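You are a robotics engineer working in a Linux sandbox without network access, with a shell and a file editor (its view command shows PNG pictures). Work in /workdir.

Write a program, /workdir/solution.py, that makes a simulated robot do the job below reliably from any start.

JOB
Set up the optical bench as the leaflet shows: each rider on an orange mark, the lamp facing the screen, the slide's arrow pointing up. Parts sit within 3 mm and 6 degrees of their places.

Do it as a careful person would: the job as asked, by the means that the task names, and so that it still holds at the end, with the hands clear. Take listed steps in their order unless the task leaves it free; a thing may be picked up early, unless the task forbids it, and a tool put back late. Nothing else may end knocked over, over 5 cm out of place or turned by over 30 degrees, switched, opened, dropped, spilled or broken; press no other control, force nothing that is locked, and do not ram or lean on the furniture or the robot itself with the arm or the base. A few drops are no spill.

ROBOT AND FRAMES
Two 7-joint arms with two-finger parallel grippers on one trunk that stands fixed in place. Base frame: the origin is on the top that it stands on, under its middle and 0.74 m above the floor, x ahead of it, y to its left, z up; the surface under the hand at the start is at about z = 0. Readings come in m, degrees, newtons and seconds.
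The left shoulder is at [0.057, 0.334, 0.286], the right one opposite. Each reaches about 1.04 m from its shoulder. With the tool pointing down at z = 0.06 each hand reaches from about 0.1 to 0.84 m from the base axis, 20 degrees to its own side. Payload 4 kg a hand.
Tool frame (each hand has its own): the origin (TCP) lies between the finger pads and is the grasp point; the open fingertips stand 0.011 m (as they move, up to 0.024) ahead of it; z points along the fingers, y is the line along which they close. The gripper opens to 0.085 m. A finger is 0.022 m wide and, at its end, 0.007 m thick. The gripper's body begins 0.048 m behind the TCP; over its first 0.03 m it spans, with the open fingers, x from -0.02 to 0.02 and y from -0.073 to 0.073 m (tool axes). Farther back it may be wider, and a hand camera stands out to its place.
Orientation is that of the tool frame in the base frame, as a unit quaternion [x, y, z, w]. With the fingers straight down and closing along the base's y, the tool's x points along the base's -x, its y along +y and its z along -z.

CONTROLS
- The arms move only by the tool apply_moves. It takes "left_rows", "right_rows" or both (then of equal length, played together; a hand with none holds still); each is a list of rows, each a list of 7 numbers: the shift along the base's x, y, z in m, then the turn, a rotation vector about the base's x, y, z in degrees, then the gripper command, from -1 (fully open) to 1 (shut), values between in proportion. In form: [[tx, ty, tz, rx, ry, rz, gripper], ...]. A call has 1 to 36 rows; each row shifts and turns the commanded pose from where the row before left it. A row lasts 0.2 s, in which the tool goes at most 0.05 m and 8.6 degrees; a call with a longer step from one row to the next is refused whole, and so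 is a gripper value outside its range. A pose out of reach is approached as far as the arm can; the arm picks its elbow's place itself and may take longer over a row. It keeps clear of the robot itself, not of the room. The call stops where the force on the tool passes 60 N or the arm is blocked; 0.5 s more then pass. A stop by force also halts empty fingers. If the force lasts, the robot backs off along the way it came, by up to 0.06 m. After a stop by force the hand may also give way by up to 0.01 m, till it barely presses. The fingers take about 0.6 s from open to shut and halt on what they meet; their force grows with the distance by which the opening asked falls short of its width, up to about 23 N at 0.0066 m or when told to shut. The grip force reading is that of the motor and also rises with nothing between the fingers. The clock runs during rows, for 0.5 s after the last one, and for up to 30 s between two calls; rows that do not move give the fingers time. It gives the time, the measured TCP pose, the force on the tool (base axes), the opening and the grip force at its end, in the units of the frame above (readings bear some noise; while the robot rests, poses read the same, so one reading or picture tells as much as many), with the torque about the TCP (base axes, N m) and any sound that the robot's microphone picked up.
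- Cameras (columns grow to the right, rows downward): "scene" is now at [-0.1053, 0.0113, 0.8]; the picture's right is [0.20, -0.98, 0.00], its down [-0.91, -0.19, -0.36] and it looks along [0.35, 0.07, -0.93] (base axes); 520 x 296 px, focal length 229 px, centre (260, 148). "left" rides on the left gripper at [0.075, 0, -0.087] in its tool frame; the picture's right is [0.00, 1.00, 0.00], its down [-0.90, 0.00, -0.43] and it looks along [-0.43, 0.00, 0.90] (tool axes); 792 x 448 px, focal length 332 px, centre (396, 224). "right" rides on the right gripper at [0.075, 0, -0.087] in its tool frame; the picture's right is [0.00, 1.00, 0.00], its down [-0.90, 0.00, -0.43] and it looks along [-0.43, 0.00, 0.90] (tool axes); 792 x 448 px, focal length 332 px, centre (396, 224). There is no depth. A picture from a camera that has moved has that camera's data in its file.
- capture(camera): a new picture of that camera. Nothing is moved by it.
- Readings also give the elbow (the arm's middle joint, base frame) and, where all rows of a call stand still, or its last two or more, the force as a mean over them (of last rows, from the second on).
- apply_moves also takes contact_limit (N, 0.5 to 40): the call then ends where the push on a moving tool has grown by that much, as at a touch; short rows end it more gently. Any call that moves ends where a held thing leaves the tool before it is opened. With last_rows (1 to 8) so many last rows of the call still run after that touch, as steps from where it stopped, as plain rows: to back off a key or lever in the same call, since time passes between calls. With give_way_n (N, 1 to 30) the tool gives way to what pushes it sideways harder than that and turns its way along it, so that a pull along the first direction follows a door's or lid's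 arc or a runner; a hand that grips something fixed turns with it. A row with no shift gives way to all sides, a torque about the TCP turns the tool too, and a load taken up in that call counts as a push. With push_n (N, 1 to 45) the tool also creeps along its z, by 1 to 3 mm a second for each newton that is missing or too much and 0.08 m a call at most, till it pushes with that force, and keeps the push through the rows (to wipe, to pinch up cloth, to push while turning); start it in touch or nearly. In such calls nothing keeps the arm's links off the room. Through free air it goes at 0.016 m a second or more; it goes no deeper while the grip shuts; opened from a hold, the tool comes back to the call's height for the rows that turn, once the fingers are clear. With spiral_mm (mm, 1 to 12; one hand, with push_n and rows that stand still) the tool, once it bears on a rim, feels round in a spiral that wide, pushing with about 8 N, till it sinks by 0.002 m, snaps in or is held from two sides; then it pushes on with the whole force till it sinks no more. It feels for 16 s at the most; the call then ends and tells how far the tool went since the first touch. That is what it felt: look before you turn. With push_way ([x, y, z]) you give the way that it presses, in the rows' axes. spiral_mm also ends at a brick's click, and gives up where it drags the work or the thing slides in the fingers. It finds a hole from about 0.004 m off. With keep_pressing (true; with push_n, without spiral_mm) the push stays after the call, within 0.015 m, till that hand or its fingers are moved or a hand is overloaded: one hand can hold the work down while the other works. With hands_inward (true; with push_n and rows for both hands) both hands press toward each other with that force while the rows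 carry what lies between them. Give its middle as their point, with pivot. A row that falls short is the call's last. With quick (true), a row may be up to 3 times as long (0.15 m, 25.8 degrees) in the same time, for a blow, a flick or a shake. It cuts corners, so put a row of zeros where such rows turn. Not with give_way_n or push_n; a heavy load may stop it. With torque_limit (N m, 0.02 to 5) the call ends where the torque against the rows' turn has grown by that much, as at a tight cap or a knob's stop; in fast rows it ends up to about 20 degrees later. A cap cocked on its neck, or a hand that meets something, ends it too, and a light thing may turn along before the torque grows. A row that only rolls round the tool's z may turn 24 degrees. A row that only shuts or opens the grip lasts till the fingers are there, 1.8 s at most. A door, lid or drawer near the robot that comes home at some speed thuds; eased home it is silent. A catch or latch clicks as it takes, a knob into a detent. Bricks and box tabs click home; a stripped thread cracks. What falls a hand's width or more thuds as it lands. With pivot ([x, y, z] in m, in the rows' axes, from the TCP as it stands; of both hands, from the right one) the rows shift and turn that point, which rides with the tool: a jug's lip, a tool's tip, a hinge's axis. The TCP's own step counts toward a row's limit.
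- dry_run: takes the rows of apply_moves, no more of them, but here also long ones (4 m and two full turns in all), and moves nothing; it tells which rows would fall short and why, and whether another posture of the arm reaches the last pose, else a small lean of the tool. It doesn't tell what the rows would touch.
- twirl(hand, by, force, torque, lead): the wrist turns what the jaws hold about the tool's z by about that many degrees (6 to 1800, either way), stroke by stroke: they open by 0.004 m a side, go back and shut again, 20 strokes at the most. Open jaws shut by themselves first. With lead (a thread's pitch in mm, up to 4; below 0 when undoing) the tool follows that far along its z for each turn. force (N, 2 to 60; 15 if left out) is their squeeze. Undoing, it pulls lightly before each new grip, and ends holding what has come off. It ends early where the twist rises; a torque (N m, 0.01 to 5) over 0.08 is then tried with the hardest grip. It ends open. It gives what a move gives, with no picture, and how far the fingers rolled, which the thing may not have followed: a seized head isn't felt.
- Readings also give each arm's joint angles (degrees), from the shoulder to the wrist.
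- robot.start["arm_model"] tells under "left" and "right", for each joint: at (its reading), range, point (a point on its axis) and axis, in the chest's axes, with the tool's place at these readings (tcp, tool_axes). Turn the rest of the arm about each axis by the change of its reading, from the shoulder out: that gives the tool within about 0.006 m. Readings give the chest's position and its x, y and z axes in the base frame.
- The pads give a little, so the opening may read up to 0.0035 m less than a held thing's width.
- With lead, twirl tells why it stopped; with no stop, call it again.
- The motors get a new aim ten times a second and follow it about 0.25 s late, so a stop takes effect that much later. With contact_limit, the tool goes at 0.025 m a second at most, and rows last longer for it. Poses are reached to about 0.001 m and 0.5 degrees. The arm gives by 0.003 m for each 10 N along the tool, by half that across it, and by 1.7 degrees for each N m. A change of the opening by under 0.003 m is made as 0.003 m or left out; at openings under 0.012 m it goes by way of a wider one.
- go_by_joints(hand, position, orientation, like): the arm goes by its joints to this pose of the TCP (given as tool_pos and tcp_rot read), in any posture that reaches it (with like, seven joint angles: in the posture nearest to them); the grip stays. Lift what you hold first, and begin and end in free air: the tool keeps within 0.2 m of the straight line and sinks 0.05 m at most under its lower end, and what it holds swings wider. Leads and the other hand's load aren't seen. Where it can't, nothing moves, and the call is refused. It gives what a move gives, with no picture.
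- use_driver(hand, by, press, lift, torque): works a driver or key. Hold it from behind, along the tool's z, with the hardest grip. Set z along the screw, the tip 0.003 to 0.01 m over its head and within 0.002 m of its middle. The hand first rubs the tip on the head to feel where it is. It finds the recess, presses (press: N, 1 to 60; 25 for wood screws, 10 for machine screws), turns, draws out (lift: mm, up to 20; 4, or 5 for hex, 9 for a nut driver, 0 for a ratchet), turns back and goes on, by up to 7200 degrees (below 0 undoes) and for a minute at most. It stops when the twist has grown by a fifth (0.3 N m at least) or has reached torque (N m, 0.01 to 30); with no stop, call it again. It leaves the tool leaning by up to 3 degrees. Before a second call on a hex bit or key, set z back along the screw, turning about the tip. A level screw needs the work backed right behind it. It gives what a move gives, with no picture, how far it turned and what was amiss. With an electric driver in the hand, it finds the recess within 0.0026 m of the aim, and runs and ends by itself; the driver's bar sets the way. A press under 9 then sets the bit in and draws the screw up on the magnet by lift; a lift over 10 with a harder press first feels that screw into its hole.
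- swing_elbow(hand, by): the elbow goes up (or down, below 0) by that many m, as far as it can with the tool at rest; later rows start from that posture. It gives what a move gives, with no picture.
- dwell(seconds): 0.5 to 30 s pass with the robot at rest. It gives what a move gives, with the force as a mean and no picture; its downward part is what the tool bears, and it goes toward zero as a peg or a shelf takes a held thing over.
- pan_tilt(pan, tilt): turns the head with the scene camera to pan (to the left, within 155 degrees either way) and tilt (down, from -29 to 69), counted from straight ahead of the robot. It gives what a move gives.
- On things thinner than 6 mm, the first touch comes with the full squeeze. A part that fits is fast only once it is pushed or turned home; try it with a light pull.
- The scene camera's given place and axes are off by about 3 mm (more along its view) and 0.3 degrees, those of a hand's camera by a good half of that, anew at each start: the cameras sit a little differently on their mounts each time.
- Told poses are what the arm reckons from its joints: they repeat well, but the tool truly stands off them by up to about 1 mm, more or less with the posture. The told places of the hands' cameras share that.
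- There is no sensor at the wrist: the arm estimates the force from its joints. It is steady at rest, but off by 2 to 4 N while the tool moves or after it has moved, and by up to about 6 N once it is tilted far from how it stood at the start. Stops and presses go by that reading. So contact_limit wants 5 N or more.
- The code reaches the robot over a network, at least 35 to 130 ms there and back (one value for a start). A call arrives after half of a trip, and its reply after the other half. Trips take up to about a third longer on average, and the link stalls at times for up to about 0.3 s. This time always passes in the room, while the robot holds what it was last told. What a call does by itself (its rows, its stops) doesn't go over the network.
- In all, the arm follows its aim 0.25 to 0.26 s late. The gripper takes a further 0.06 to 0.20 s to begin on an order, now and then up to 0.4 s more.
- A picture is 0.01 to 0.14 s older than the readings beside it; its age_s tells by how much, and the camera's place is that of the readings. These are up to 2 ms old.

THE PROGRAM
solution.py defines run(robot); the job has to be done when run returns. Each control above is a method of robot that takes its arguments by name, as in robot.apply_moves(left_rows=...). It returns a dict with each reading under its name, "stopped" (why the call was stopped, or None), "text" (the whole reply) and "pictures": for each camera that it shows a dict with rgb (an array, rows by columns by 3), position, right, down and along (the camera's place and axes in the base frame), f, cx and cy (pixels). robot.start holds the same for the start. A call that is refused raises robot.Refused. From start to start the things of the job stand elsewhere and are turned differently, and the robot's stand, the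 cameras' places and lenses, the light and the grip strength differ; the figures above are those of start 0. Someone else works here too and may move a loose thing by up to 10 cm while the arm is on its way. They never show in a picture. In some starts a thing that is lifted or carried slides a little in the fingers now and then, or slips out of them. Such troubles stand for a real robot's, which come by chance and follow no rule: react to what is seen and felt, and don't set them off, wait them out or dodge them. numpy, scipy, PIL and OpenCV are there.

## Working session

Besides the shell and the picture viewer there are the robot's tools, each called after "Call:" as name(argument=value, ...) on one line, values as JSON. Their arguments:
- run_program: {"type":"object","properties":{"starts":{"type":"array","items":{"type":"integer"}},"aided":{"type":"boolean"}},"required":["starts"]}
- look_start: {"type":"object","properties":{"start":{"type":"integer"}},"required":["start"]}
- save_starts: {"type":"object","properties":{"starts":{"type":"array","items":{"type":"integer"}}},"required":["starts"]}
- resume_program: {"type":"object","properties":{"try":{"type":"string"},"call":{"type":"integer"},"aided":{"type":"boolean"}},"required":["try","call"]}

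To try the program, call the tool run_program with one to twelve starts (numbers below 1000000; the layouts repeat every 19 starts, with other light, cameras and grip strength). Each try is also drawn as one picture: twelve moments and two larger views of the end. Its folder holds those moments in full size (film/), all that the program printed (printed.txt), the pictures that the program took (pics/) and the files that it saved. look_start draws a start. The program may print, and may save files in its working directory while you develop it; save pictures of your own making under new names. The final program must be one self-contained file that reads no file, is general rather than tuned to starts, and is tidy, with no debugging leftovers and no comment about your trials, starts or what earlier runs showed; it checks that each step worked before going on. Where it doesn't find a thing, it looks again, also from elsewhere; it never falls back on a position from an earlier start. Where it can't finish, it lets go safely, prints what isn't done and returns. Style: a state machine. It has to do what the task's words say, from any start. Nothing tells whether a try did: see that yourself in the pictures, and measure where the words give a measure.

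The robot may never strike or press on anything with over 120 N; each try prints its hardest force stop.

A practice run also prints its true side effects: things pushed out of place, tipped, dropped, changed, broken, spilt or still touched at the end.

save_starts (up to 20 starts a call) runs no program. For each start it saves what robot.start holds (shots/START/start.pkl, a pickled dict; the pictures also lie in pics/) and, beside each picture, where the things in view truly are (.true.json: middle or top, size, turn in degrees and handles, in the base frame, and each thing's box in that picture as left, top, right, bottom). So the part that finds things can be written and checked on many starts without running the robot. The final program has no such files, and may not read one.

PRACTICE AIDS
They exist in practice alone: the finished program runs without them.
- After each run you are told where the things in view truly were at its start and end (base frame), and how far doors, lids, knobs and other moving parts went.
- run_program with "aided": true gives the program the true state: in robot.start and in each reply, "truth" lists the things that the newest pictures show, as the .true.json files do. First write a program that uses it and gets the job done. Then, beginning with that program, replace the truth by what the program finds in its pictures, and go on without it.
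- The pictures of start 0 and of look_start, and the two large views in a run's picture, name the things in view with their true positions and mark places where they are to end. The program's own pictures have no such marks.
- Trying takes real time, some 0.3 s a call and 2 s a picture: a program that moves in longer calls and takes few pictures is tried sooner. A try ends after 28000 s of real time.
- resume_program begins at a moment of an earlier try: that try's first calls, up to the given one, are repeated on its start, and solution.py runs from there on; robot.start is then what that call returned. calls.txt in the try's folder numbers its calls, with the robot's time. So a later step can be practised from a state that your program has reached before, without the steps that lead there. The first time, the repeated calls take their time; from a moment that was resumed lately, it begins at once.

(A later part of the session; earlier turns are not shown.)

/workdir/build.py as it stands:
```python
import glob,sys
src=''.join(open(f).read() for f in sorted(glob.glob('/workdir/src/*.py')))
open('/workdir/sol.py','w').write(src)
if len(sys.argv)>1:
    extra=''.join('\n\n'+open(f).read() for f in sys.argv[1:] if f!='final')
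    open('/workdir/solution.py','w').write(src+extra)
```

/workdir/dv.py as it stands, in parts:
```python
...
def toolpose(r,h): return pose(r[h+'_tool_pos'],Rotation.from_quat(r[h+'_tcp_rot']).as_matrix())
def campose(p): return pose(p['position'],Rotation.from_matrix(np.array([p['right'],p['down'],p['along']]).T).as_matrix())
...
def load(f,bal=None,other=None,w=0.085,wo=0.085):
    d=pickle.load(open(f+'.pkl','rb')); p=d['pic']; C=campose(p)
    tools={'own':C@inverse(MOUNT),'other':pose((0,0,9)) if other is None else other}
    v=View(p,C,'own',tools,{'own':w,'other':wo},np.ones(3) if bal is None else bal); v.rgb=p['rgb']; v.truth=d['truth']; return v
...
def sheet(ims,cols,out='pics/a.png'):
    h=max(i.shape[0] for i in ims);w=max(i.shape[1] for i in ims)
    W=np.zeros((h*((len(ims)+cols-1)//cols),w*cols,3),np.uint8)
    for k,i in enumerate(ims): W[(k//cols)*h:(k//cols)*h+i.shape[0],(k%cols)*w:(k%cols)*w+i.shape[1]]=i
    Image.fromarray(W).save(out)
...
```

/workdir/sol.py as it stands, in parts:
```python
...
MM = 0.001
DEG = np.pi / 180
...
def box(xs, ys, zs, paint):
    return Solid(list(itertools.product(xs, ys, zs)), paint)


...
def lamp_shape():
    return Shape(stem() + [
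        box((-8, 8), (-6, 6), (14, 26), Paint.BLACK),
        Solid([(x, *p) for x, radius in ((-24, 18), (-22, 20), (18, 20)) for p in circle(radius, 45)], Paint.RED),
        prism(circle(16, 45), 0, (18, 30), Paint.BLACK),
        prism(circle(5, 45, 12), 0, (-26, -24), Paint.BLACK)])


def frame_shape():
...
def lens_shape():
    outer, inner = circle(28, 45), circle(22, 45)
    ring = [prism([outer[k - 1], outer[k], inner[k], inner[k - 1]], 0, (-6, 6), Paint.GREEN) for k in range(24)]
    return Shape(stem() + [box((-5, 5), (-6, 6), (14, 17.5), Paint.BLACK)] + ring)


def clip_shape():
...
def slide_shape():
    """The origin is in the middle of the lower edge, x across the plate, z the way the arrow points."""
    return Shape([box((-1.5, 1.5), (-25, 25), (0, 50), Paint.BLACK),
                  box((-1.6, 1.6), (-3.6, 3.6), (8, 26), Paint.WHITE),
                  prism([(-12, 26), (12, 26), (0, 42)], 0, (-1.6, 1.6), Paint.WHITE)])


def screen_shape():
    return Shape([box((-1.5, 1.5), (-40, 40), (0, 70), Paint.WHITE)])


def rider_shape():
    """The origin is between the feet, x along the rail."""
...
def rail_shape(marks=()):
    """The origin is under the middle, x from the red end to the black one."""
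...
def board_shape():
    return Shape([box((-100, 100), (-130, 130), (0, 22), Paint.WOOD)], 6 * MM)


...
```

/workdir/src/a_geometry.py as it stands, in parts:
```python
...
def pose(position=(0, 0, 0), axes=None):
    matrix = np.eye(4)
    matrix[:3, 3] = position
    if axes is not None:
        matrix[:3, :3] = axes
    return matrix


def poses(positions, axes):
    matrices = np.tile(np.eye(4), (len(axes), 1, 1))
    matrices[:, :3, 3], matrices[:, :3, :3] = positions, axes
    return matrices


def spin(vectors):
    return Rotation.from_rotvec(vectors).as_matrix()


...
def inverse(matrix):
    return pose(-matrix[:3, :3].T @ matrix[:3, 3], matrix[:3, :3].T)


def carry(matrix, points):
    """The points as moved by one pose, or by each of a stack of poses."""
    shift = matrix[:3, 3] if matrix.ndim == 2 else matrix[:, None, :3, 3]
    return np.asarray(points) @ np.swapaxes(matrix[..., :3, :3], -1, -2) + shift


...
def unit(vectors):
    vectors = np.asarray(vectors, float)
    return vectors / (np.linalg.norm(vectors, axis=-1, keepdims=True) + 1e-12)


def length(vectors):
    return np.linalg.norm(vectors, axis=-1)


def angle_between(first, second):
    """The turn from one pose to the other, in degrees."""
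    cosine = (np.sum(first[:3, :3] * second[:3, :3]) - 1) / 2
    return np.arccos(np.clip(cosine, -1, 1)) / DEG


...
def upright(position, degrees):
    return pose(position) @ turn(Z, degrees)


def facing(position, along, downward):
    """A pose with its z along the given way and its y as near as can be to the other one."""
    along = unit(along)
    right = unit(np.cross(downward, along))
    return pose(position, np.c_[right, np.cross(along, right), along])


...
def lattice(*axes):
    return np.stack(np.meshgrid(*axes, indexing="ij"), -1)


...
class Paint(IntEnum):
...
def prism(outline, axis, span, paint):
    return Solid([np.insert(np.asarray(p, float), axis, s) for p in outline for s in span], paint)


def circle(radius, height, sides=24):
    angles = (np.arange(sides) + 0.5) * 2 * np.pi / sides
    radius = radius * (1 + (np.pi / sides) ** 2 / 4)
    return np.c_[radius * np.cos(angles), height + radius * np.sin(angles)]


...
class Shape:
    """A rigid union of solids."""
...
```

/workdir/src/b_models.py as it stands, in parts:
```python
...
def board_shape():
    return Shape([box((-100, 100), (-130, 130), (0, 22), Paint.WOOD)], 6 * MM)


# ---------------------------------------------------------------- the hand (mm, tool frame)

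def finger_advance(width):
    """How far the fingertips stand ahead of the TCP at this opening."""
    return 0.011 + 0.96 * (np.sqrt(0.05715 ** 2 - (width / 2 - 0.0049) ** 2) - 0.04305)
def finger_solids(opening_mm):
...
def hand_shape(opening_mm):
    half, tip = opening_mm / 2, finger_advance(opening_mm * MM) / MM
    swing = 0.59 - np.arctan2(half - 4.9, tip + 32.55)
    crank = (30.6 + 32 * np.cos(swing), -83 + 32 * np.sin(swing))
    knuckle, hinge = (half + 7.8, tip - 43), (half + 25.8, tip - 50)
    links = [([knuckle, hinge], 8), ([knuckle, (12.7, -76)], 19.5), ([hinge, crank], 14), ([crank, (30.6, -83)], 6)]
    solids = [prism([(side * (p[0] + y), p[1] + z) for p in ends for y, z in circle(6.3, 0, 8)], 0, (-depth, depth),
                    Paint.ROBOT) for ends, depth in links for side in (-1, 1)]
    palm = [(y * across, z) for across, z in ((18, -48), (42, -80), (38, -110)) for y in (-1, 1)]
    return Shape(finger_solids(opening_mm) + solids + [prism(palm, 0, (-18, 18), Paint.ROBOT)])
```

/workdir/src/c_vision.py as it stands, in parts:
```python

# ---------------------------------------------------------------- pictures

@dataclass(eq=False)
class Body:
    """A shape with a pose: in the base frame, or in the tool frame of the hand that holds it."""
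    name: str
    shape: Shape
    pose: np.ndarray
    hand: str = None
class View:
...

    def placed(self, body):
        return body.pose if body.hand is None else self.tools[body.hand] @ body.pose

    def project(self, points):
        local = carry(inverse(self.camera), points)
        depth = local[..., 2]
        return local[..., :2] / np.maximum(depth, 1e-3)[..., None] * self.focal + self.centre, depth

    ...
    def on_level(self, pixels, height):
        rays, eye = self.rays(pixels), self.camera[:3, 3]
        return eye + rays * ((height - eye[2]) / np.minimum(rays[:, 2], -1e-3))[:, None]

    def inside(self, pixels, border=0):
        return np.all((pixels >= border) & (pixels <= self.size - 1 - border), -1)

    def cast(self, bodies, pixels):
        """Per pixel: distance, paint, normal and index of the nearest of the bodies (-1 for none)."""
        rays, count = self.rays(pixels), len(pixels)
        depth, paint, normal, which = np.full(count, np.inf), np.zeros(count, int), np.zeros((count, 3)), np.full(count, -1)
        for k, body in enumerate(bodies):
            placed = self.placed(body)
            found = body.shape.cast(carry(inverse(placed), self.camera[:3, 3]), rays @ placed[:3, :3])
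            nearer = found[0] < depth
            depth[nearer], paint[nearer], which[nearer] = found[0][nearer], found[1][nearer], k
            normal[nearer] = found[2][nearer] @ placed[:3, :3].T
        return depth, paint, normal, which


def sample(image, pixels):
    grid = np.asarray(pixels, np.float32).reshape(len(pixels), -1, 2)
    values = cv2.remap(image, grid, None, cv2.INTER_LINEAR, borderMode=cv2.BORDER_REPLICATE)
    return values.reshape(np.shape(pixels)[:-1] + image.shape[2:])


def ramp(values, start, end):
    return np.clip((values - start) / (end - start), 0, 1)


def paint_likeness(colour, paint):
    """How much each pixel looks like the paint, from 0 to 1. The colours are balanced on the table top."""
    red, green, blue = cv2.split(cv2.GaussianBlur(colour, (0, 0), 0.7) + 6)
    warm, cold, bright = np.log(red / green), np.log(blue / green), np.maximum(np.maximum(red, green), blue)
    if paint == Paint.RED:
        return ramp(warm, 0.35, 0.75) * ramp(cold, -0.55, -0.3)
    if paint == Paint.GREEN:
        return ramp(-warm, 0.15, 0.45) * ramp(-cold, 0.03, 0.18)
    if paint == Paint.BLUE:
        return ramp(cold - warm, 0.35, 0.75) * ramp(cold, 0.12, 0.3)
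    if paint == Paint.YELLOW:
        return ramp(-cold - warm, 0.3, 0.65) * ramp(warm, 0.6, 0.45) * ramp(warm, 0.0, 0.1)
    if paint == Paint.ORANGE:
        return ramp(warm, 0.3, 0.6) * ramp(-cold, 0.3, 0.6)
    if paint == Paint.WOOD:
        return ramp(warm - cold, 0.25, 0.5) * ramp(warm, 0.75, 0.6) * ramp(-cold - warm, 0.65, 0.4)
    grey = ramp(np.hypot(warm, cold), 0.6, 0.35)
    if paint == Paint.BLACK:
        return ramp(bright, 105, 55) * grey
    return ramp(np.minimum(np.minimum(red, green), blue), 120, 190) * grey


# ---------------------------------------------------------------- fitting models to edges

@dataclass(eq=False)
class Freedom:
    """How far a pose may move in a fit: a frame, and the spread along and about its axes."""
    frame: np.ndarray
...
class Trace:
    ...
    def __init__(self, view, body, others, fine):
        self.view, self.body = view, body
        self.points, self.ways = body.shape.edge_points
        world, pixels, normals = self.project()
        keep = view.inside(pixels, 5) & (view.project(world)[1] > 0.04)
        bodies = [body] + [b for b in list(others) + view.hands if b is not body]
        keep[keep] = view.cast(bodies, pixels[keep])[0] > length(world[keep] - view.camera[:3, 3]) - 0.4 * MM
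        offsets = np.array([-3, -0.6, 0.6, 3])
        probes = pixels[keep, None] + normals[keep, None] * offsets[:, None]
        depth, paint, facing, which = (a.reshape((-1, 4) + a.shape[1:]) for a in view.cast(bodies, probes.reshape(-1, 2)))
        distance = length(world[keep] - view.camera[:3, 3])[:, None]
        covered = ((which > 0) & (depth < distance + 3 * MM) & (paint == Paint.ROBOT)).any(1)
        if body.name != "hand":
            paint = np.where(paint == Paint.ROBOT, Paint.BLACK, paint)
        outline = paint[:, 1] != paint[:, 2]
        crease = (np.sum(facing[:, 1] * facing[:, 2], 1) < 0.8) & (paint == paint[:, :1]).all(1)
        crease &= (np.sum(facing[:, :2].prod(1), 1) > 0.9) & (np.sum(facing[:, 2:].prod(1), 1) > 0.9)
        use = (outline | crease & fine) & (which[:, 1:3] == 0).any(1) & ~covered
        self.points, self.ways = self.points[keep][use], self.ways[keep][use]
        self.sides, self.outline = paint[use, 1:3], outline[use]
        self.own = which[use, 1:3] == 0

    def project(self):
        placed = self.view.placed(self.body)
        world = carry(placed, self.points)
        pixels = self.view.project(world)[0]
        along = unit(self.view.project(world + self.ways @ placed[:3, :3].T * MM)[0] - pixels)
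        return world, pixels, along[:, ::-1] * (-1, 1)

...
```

View /workdir/pics/a.png

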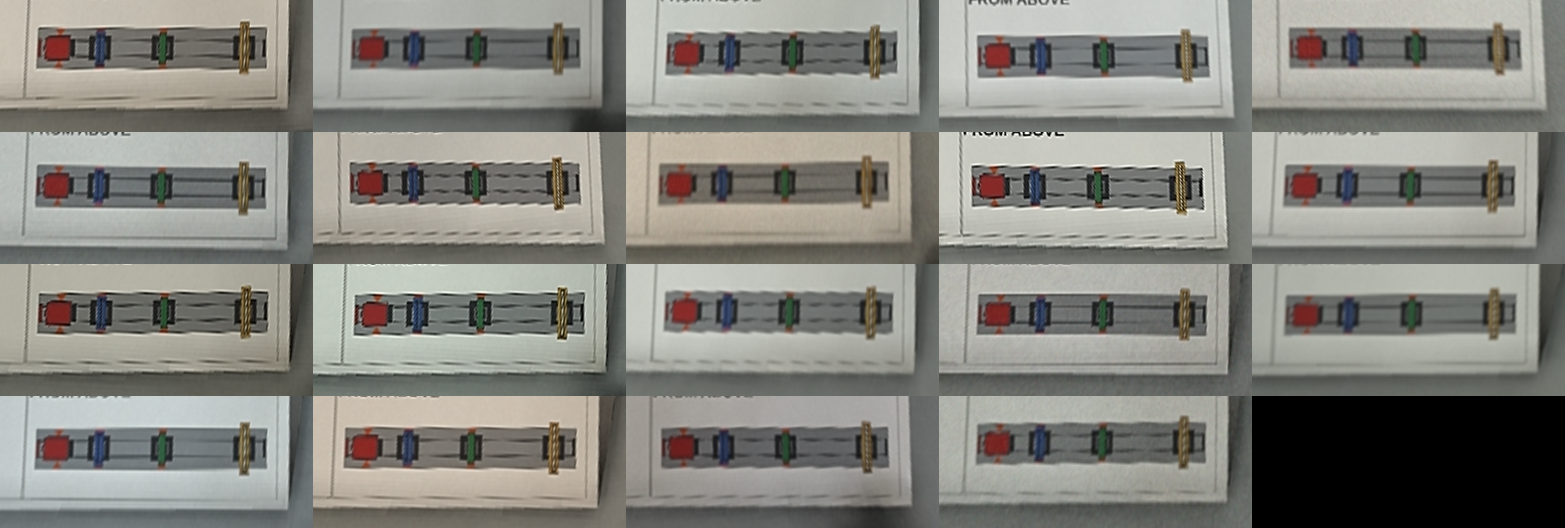

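```bash
cd /workdir && python - <<'E'
s=open('src/b_models.py').read()
s=s.replace('''    return Shape([box((-100, 100), (-130, 130), (0, 22), Paint.WOOD)], 6 * MM)
''','''    return Shape([box((-100, 100), (-130, 130), (0, 22), Paint.WOOD)], 6 * MM)


def leaflet_shape():
    """The origin is in the middle of the sheet's lower edge, x away from the reader."""
    return Shape([prism([(0, 0), (0, 3), (142, 265), (195, 0)], 1, (-210, 210), Paint.MIXED)], 8 * MM)
''')
a=s.index('    palm = [')
s=s[:a]+'''    palm = [(y * across, z) for across, z in ((18, -48), (42, -80), (38, -110)) for y in (-1, 1)]
    solids += [prism(palm, 0, (-18, 18), Paint.ROBOT), prism(circle(39, 0, 10), 2, (-172, -100), Paint.ROBOT),
               box((-54, -28), (-20, 20), (-123, -86), Paint.ROBOT), box((30, 70), (-8, 8), (-132, -100), Paint.ROBOT),
               box((64, 104), (-20, 20), (-120, -78), Paint.ROBOT), box((30, 89), (-46, 46), (-172, -140), Paint.ROBOT)]
    return Shape(finger_solids(opening_mm) + solids)


def hand_at(width):
    return hand_shape(round(width / MM, 1))


@lru_cache(maxsize=256)
def hand_points(opening_mm):
    """The hand's surface: closely spaced at the fingers, thinned out farther back."""
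    points = hand_shape(opening_mm).skin
    cells = np.round(points / np.select([points[:, 2:] > -0.03, points[:, 2:] > -0.075], [MM, 9 * MM], 14 * MM))
    return points[np.unique(np.c_[cells, points[:, 2] > -0.03, points[:, 2] > -0.075], axis=0, return_index=True)[1]]


@dataclass(eq=False)
class Body:
    """A shape with a pose: in the base frame, or in the tool frame of the hand that holds it."""
    name: str
    shape: Shape
    pose: np.ndarray
    hand: str = None

    def at(self, new_pose, hand=None):
        return Body(self.name, self.shape, new_pose, hand)

    @property
    def middle(self):
        return carry(self.pose, self.shape.middle)

    def distance(self, points):
        return self.shape.distance(carry(inverse(self.pose), points))


# ---------------------------------------------------------------- the arms

HANDS = ("left", "right")
OTHER = {"left": "right", "right": "left"}
SIDE = {"left": 1, "right": -1}
SIGNS = {"left": np.array([-1, 1, 1, 1, 1, 1, 1]), "right": np.array([1, 1, -1, 1, -1, 1, -1])}
LOWEST = np.array([-175, -126, -175, 2, -175, -117, -175])
HIGHEST = np.array([175, 126, 175, 145, 175, 117, 175])
UPPER_ARM, FOREARM, WRIST = 0.4208, 0.3143, 0.3095
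LIMB_RADIUS = 0.055
OPEN = 0.085
SWIVELS = np.arange(-84, 85, 12) * DEG
HALF_TURN = np.diag([-1.0, -1.0, 1.0])


def shoulder(hand):
    return np.array([0.06, 0.33 * SIDE[hand], 0.286])


def arm_at(hand, joints):
    """The elbows, wrists and tool poses for rows of joint angles."""
    angles = np.atleast_2d(joints) * SIGNS[hand] * DEG
    upper = Rotation.from_euler("ZY", angles[:, :2]).as_matrix()
    fore = upper @ Rotation.from_euler("ZY", angles[:, 2:4]).as_matrix()
    tool = fore @ Rotation.from_euler("ZYZ", angles[:, 4:]).as_matrix() @ HALF_TURN
    elbows = shoulder(hand) + upper[:, :, 2] * UPPER_ARM
    wrists = elbows + fore[:, :, 2] * FOREARM
    return elbows, wrists, poses(wrists + tool[:, :, 2] * WRIST, tool)


def ball_angles(axes):
    """Both sets of z-y-z angles that make up each of the turns."""
    angles = np.c_[np.arctan2(axes[:, 1, 2], axes[:, 0, 2]), np.arccos(np.clip(axes[:, 2, 2], -1, 1)),
                   np.arctan2(axes[:, 2, 1], -axes[:, 2, 0])] / DEG
    return angles, (angles * (1, -1, 1) + (360, 180, 360)) % 360 - 180


def postures(hand, tool):
    """Joint angles for the tool pose, one row for each branch and elbow swivel, always in the same order."""
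    reach = tool[:3, 3] - WRIST * tool[:3, 2] - shoulder(hand)
    span, way = length(reach), unit(reach)
    if not abs(UPPER_ARM - FOREARM) < span < UPPER_ARM + FOREARM - 0.01:
        return np.full((4 * len(SWIVELS), 7), 999.0)
    bend = np.arccos((span ** 2 - UPPER_ARM ** 2 - FOREARM ** 2) / (2 * UPPER_ARM * FOREARM))
    along, up = (span ** 2 + UPPER_ARM ** 2 - FOREARM ** 2) / (2 * span), unit(Z - way * way[2])
    outward = np.outer(np.cos(SWIVELS), up) + np.outer(np.sin(SWIVELS), np.cross(way, up))
    upper = (way * along + outward * np.sqrt(UPPER_ARM ** 2 - along ** 2)) / UPPER_ARM
    hinge = unit(np.cross(upper, way))
    first = np.stack([np.cross(hinge, upper), hinge, upper], 2)
    last = (first @ spin(Y * bend)).transpose(0, 2, 1) @ tool[:3, :3] @ HALF_TURN
    bends = np.full(len(SWIVELS), bend / DEG)
    return np.vstack([np.c_[a, bends, b] for a in ball_angles(first) for b in ball_angles(last)]) * SIGNS[hand]


def joint_room(joints):
    return np.minimum(joints - LOWEST, HIGHEST - joints)


@lru_cache(maxsize=None)
def limb_shape(span):
    return Shape([prism(circle(LIMB_RADIUS / MM, 0, 8), 2, (-45, span / MM + 45), Paint.ROBOT)])


def arm_bodies(hand, joints, tool):
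    elbow, wrist = arm_at(hand, joints)[0][0], tool[:3, 3] - WRIST * tool[:3, 2]
    limbs = [(shoulder(hand), elbow, UPPER_ARM), (elbow, wrist, FOREARM), (wrist, tool[:3, 3], 0.09)]
    return [Body("arm", limb_shape(span), facing(start, end - start, (0.3, 0.5, 0.8))) for start, end, span in limbs]


def column(x, y, radius, height):
    return Body("trunk", Shape([prism(circle(radius, 0, 12), 2, (0, height), Paint.ROBOT)]), pose((x, y, 0)))


TRUNK = [column(0.06, 0.33, 52, 290), column(0.06, -0.33, 52, 290), column(0, 0, 80, 130), column(-0.03, 0, 65, 850)]
'''
open('src/b_models.py','w').write(s)

s=open('src/c_vision.py').read()
a=s.index('@dataclass(eq=False)\nclass Body'); b=s.index('    def placed(self, body):')
s=s[:a]+'''class Eye:
    """A hand's camera at some pose, with the robot as it stands at that moment."""

    def __init__(self, picture, camera, tools, robot):
        self.camera, self.tools, self.robot = camera, tools, robot
        self.focal, self.centre = picture["f"], np.array([picture["cx"], picture["cy"]]) - 0.5
        self.size = np.array(picture["rgb"].shape[1::-1])

'''+s[b:]
s=s.replace('''        for k, body in enumerate(bodies):
            placed = self.placed(body)
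            found = body.shape.cast(carry(inverse(placed), self.camera[:3, 3]), rays @ placed[:3, :3])
''','''        for k, body in enumerate(bodies):
            placed = self.placed(body)
            toward = carry(placed, body.shape.middle) - self.camera[:3, 3]
            if toward @ toward - np.max(rays @ toward, initial=0) ** 2 > body.shape.radius ** 2:
                continue
            found = body.shape.cast(carry(inverse(placed), self.camera[:3, 3]), rays @ placed[:3, :3])
''')
s=s.replace('''        return depth, paint, normal, which


def sample''','''        return depth, paint, normal, which


class View(Eye):
    """A picture, with its colours balanced on the grey table top."""

    def __init__(self, picture, camera, tools, robot):
        super().__init__(picture, camera, tools, robot)
        self.colour = picture["rgb"].astype(np.float32)
        self._likeness, self._covers = {}, {}

    def table_colour(self):
        pixels = lattice(np.arange(0, self.size[0], 8), np.arange(0, self.size[1], 8)).reshape(-1, 2)
        colours = sample(self.colour, pixels)[in_work_area(self.on_level(pixels, 0))]
        colours = colours[colours[:, 1] > 0.6 * np.median(colours[:, 1])]
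        tints, tint = np.log((colours[:, ::2] + 3) / (colours[:, 1:2] + 3)), np.zeros(2)
        for width in (0.35, 0.15, 0.08, 0.08):
            near = length(tints - tint) <= max(width, np.percentile(length(tints - tint), 10))
            tint = np.median(tints[near], 0)
        return np.median(colours[near], 0)

    def balance(self, table_colour):
        self.colour *= np.float32(TABLE_GREY / table_colour)
        return self

    @cached_property
    def tone(self):
        return cv2.GaussianBlur(np.sqrt(self.colour + 4) * 16, (0, 0), 0.6)

    def likeness(self, paint):
        if paint not in self._likeness:
            self._likeness[paint] = paint_likeness(self.colour, paint)
        return self._likeness[paint]

    def cover(self, body):
        """Coarse pictures of the body's distance and paint, a little wider than its outline."""
        placed = self.placed(body)
        key = id(body.shape), np.round(placed, 3).tobytes()
        if key not in self._covers:
            pixels = lattice(np.arange(0, self.size[1], COARSE), np.arange(0, self.size[0], COARSE))[..., ::-1]
            depth, paint = (a.reshape(pixels.shape[:2]) for a in self.cast([body], pixels.reshape(-1, 2))[:2])
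            self._covers[key] = (ndimage.minimum_filter(depth.astype(np.float32), 3),
                                 [ndimage.maximum_filter(paint == p, 3) for p in np.unique(paint)[1:]],
                                 np.unique(paint)[1:])
        return self._covers[key]

    def evidence(self, paint, known):
        """The paint's likeness, and how far each pixel can be trusted to show something that isn't known yet."""
        reach = np.full((-(-self.size[::-1] // COARSE)), 9, np.float32)
        for body in [*known, *self.robot]:
            depth, patches, paints = self.cover(body)
            reach = np.minimum(reach, depth + 0.02)
            for patch, own in zip(patches, paints):
                if own in (paint, Paint.MIXED, Paint.ROBOT) or (own, paint) in MISTAKEN:
                    reach[patch] = 0
        reach = np.kron(reach, np.ones((COARSE, COARSE), np.float32))[COARSE // 2:, COARSE // 2:]
        return self.likeness(paint), reach

    def votes(self, points, paint, known, grown=1):
        """Per point: 1 where the picture has the paint, -1 where it hasn't, 0 where it can't tell."""
        likeness, reach = self.evidence(paint, known)
        pixels, depth = self.project(points)
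        told = self.inside(pixels) & (depth > 0.04)
        told &= sample(reach, pixels, cv2.INTER_NEAREST) > length(points - self.camera[:3, 3])
        return told * (2 * sample(cv2.dilate(likeness, np.ones((grown, grown))), pixels) - 1)


def in_work_area(points):
    return np.all((points[..., :2] > WORK_AREA[0]) & (points[..., :2] < WORK_AREA[1]), -1)


def sample''')
s=s.replace('''def sample(image, pixels):
    grid = np.asarray(pixels, np.float32).reshape(len(pixels), -1, 2)
    values = cv2.remap(image, grid, None, cv2.INTER_LINEAR, borderMode=cv2.BORDER_REPLICATE)
''','''def sample(image, pixels, blending=cv2.INTER_LINEAR):
    grid = np.asarray(pixels, np.float32).reshape(len(pixels), -1, 2)
    values = cv2.remap(image, grid, None, blending, borderMode=cv2.BORDER_REPLICATE)
''')
s=s.replace('''# ---------------------------------------------------------------- pictures
''','''# ---------------------------------------------------------------- pictures

WORK_AREA = np.array([[0.04, -0.68], [0.70, 0.68]])
TABLE_GREY = 130
COARSE = 4
MISTAKEN = {(Paint.METAL, Paint.WHITE), (Paint.ORANGE, Paint.RED), (Paint.RED, Paint.ORANGE)}

''').replace('list(others) + view.hands','[*others, *view.robot]')
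open('src/c_vision.py','w').write(s)
E
python build.py
cat > sv.py <<'E'
from dv import *
import glob,time
def survey(s):
    f=glob.glob(f'/workdir/runs/00[67]_start{s}/survey.pkl')[0]
    return pickle.load(open(f,'rb'))
def sview(p,r,h):
    tools={k:toolpose(r,k) for k in HANDS}
    robot=[Body('hand',hand_at(r[k+'_width']),np.eye(4),k) for k in HANDS]+arm_bodies(OTHER[h],r[OTHER[h]+'_joint angles'],tools[OTHER[h]])+TRUNK
    v=View(p,campose(p),tools,robot); v.hand=h; v.rgb=p['rgb']; return v
def sviews(s):
    S=survey(s); vs=[sview(p,r,c) for c,p,r,t in S[:6]]
    for h in HANDS:
        tc=np.median([v.table_colour() for v in vs if v.hand==h],0)
        for v in vs:
            if v.hand==h: v.balance(tc)
    truth=[]
    for c,p,r,T in S:
        for t in T:
            if not any(u['name']==t['name'] and length(np.array(u['centre'])-t['centre'])<0.02 for u in truth): truth.append(t)
    return vs,truth
def wire(v,bodies,img=None,col=(0,255,255)):
    im=np.clip(v.colour,0,255).astype(np.uint8) if img is None else img
    px=lattice(np.arange(v.size[1]),np.arange(v.size[0]))[...,::-1].reshape(-1,2)
    d,p,n,w=v.cast(bodies,px); lab=(w*20+p).reshape(v.size[::-1])
    e=(lab!=np.roll(lab,1,0))|(lab!=np.roll(lab,1,1)); im=im.copy(); im[e]=col; return im
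E
cat > t9.py <<'E'
from sv import *
E=[]
for s in range(19):
    for c,p,r,t in survey(s):
        for h in HANDS:
            e,w,T=arm_at(h,r[h+'_joint angles']); E.append(np.r_[(T[0,:3,3]-r[h+'_tool_pos'])/MM,angle_between(T[0],toolpose(r,h)),(e[0]-r[h+'_elbow'])/MM])
print(np.mean(E,0),np.std(E,0),np.abs(E).max(0))
T=toolpose(r,'left');Q=postures('left',T);print(abs(arm_at('left',Q)[2]-T).max(), hand_points(40).shape)
t=time.time();[postures('left',T) for k in range(100)];print((time.time()-t)*10,'ms')
S=survey(0); ims=[]
for k in (7,8,0,1):
    v=sview(S[k][1],S[k][2],S[k][0]); 
    L=[t for c,p,r,T in S for t in T if 'leaf' in t['name']][0]
    lf=Body('leaflet',leaflet_shape(),upright(L['centre'][:2]+[0],L['yaw']+90)@pose((-0.0965,0,0)))
    ims.append(wire(v,v.robot+[lf])[::-1,::-1])
sheet(ims,2)
E
python t9.py
```

```text
[ 6.58 -0.77 -2.83  0.1   4.98 -0.09 -1.27] [8.83 6.43 3.83 0.04 7.88 5.13 1.91] [17.65 17.55  8.86  0.21 14.17 14.07  4.73]
2.6983792804358142e-12 (1019, 3)
0.20400524139404297 ms
```

View /workdir/pics/a.png

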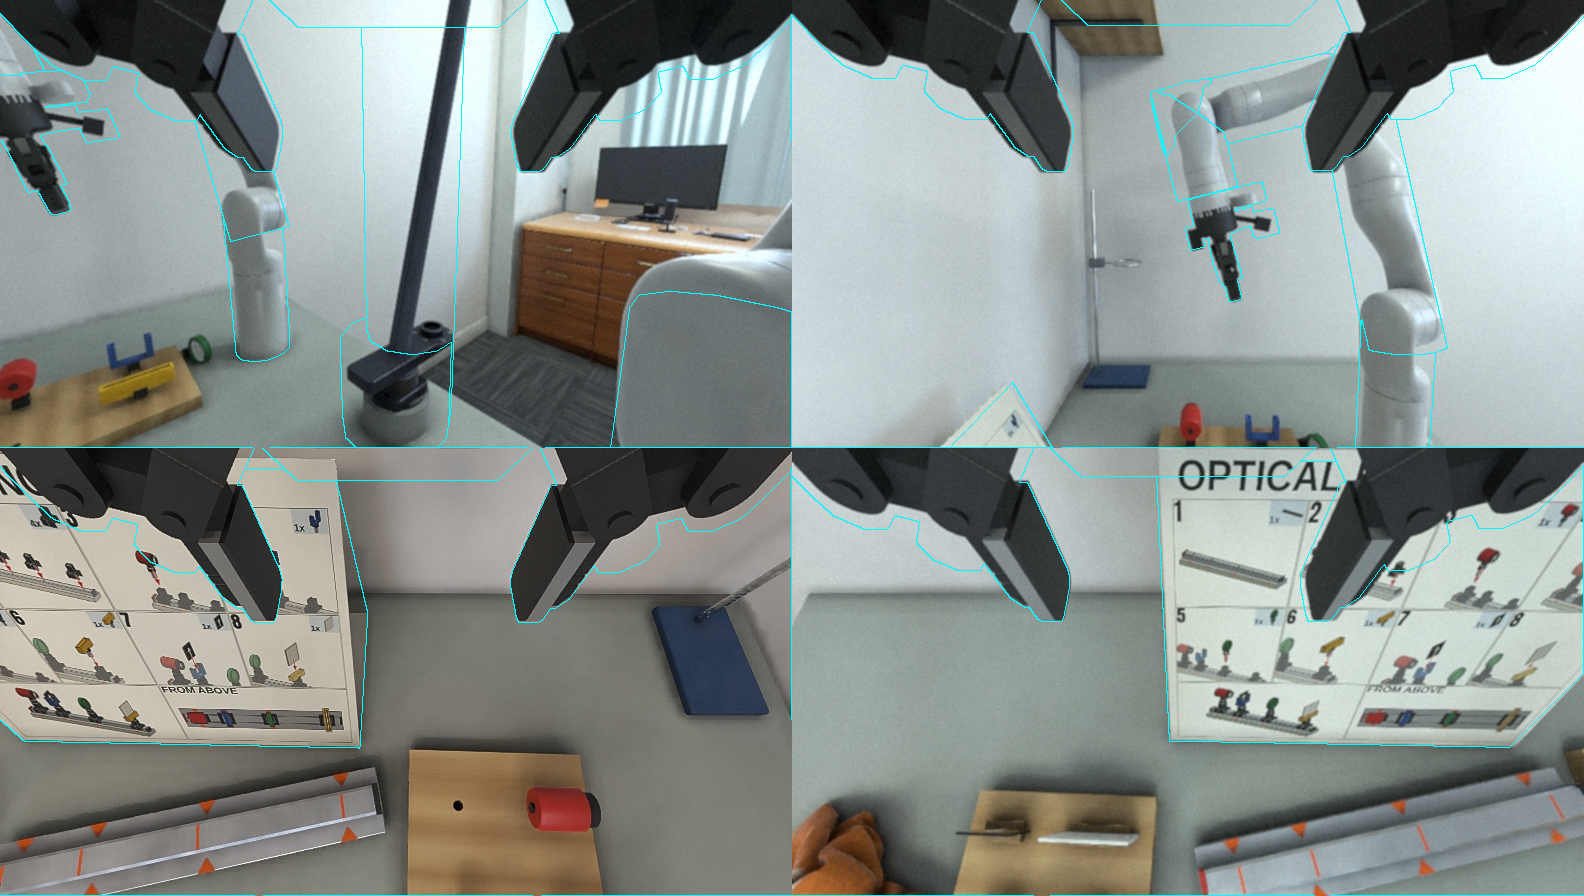

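```bash
cd /workdir && cat > t10.py <<'E'
from sv import *
import matplotlib; matplotlib.use('Agg'); import matplotlib.pyplot as plt
SH=dict(lamp=lamp_shape(),frame=frame_shape(),lens=lens_shape(),clip=clip_shape(),slide=slide_shape(),screen=screen_shape(),rider=rider_shape(),board=board_shape(),rail=rail_shape((-0.17,0.17)),leaflet=leaflet_shape())
def tbodies(truth):
    out=[]
    for t in truth:
        n=t['name'].split()[-1]; c=t['centre']
        if n in('lamp','frame','lens','clip'):
            if abs(c[2]-0.028-SH[n].middle[2])<0.0015 and t['tilt']<2: out.append(Body(n,SH[n],upright(c,t['yaw'])@pose(-SH[n].middle)))
        elif n in('slide','screen'): out.append(Body(n,SH[n],upright(c[:2]+[0.022],t['yaw']+90)))
        elif n=='rider': out.append(Body(n,SH[n],upright(c[:2]+[0.022],t['yaw'])))
        elif n in('board','rail'): out.append(Body(n,SH[n],upright(c[:2]+[0],t['yaw'])))
        elif n=='leaflet': out.append(Body(n,SH[n],upright(c[:2]+[0],t['yaw']+90)@pose((-0.0965,0,0))))
    return out
if __name__=='__main__':
  D={}
  for s in range(19):
    vs,truth=sviews(s); B=tbodies(truth)
    for v in vs:
        px=lattice(np.arange(0,448,2),np.arange(0,792,2))[...,::-1]
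        d,p,n,w=v.cast(B+v.robot,px.reshape(-1,2)); lab=(w*20+p).reshape(px.shape[:2])
        core=(ndimage.minimum_filter(lab,3)==ndimage.maximum_filter(lab,3)).ravel()
        col=cv2.GaussianBlur(v.colour,(0,0),0.7)[::2,::2].reshape(-1,3); P=v.on_level(px.reshape(-1,2),0)
        for k,b in enumerate(B):
            for q in set(p[(w==k)]):
                c=col[(w==k)&(p==q)&core]; D.setdefault(b.name+' '+Paint(q).name,[]).append(c[::max(1,len(c)//100)])
        c=col[(w<0)&core&in_work_area(P)]; D.setdefault('table',[]).append(c[::300])
  for k,c in D.items():
    c=np.vstack(c)+6
    if len(c)>20: print('%-16s'%k,len(c),'warm',np.percentile(np.log(c[:,0]/c[:,1]),[2,10,50,90,98]),'cold',np.percentile(np.log(c[:,2]/c[:,1]),[2,10,50,90,98]),'max',np.percentile(c.max(1),[2,10,50,90,98]).round())
E
python t10.py
```

```text
Traceback (most recent call last):
  File "/workdir/t10.py", line 2, in <module>
    import matplotlib; matplotlib.use('Agg'); import matplotlib.pyplot as plt
    ^^^^^^^^^^^^^^^^^
ModuleNotFoundError: No module named 'matplotlib'
```

```bash
cd /workdir && sed -i '/matplotlib/d' t10.py && time python t10.py
```

```text
rail METAL       11178 warm [-0.02 -0.01  0.01  0.03  0.38] cold [-0.09  0.03  0.06  0.07  0.09] max [ 78.  94. 136. 177. 220.]
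rail ORANGE      1179 warm [0.06 0.34 0.78 0.86 0.89] cold [-1.37 -1.01 -0.62 -0.07  0.05] max [115. 142. 177. 200. 217.]
rail BLACK       842 warm [-0.03 -0.01  0.01  0.04  0.07] cold [-0.05 -0.02  0.03  0.06  0.09] max [ 34.  36.  51.  88. 164.]
lamp RED         2432 warm [0.72 0.82 1.14 1.27 1.32] cold [-0.29 -0.25 -0.06  0.02  0.08] max [105. 124. 161. 186. 194.]
lamp BLACK       781 warm [-0.01  0.    0.04  0.45  1.04] cold [-0.23 -0.08  0.05  0.09  0.11] max [ 30.  35.  49.  76. 138.]
leaflet MIXED    11621 warm [-0.03  0.01  0.03  0.05  0.23] cold [-0.13 -0.03 -0.01  0.01  0.04] max [ 61. 103. 185. 213. 224.]
board WOOD       17428 warm [0.14 0.2  0.23 0.25 0.27] cold [-0.36 -0.34 -0.3  -0.26 -0.11] max [ 63.  91. 143. 170. 183.]
table            15405 warm [-0.02 -0.01  0.    0.02  0.56] cold [-0.51 -0.02 -0.    0.01  0.03] max [ 69. 103. 135. 158. 172.]
rail RED         912 warm [0.14 0.49 0.92 1.1  1.15] cold [-0.13 -0.08 -0.03  0.03  0.07] max [ 82.  96. 141. 171. 187.]
slide WHITE      39 warm [0.05 0.05 0.07 0.1  0.12] cold [-0.14 -0.09 -0.06 -0.03 -0.02] max [ 86. 134. 168. 183. 195.]
slide BLACK      3252 warm [-0.    0.03  0.19  0.24  0.27] cold [-0.37 -0.31 -0.22 -0.01  0.03] max [ 40.  48.  69.  98. 123.]
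screen WHITE     7760 warm [0.02 0.03 0.05 0.08 0.2 ] cold [-0.22 -0.04 -0.01  0.02  0.03] max [111. 131. 176. 202. 220.]
rider BLACK      26753 warm [-0.07 -0.01  0.02  0.09  0.18] cold [-0.17 -0.04  0.04  0.07  0.11] max [10. 25. 37. 52. 66.]
frame BLUE       4663 warm [-0.66 -0.46 -0.35 -0.02  0.18] cold [-0.11  0.29  0.55  0.62  0.73] max [ 56.  79. 112. 140. 156.]
frame BLACK      345 warm [-0.26  0.01  0.11  0.21  0.24] cold [-0.29 -0.23 -0.06  0.17  0.46] max [ 31.  32.  36.  63. 102.]
clip YELLOW      6581 warm [0.23 0.24 0.29 0.35 0.41] cold [-2.07 -1.84 -1.26 -0.87 -0.52] max [ 62.  78. 150. 199. 215.]
clip BLACK       447 warm [-0.36  0.07  0.13  0.28  0.3 ] cold [-1.03 -0.7  -0.08 -0.02  0.55] max [ 32.  33.  38.  96. 144.]
lens GREEN       4099 warm [-0.71 -0.67 -0.45  0.12  0.21] cold [-0.52 -0.47 -0.38 -0.15 -0.07] max [ 55.  79. 109. 138. 148.]
lens BLACK       459 warm [-0.5  -0.26  0.09  0.2   0.23] cold [-0.48 -0.3  -0.07  0.03  0.08] max [ 23.  27.  37.  73. 126.]
real	0m19.471s
user	0m35.117s
sys	0m0.831s
```

```bash
cd /workdir && cat > t11.py <<'E'
from t10 import *
ims=[]
for s in (0,2,7,9,13,17):
    vs,truth=sviews(s); B=tbodies(truth); sl=[b for b in B if b.name=='slide'][0]; sc=[b for b in B if b.name=='screen'][0]
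    for v in (vs[1],vs[4],vs[5]):
        c=v.project((sl.middle+sc.middle)/2)[0]; M=np.array([[2.4,0,260-2.4*c[0]],[0,2.4,90-2.4*c[1]]])
        ims.append(cv2.warpAffine(np.clip(v.colour,0,255).astype(np.uint8),M,(520,180),flags=cv2.INTER_CUBIC)[::-1,::-1])
sheet(ims,3)
E
python t11.py
```

```text
(no output)
```

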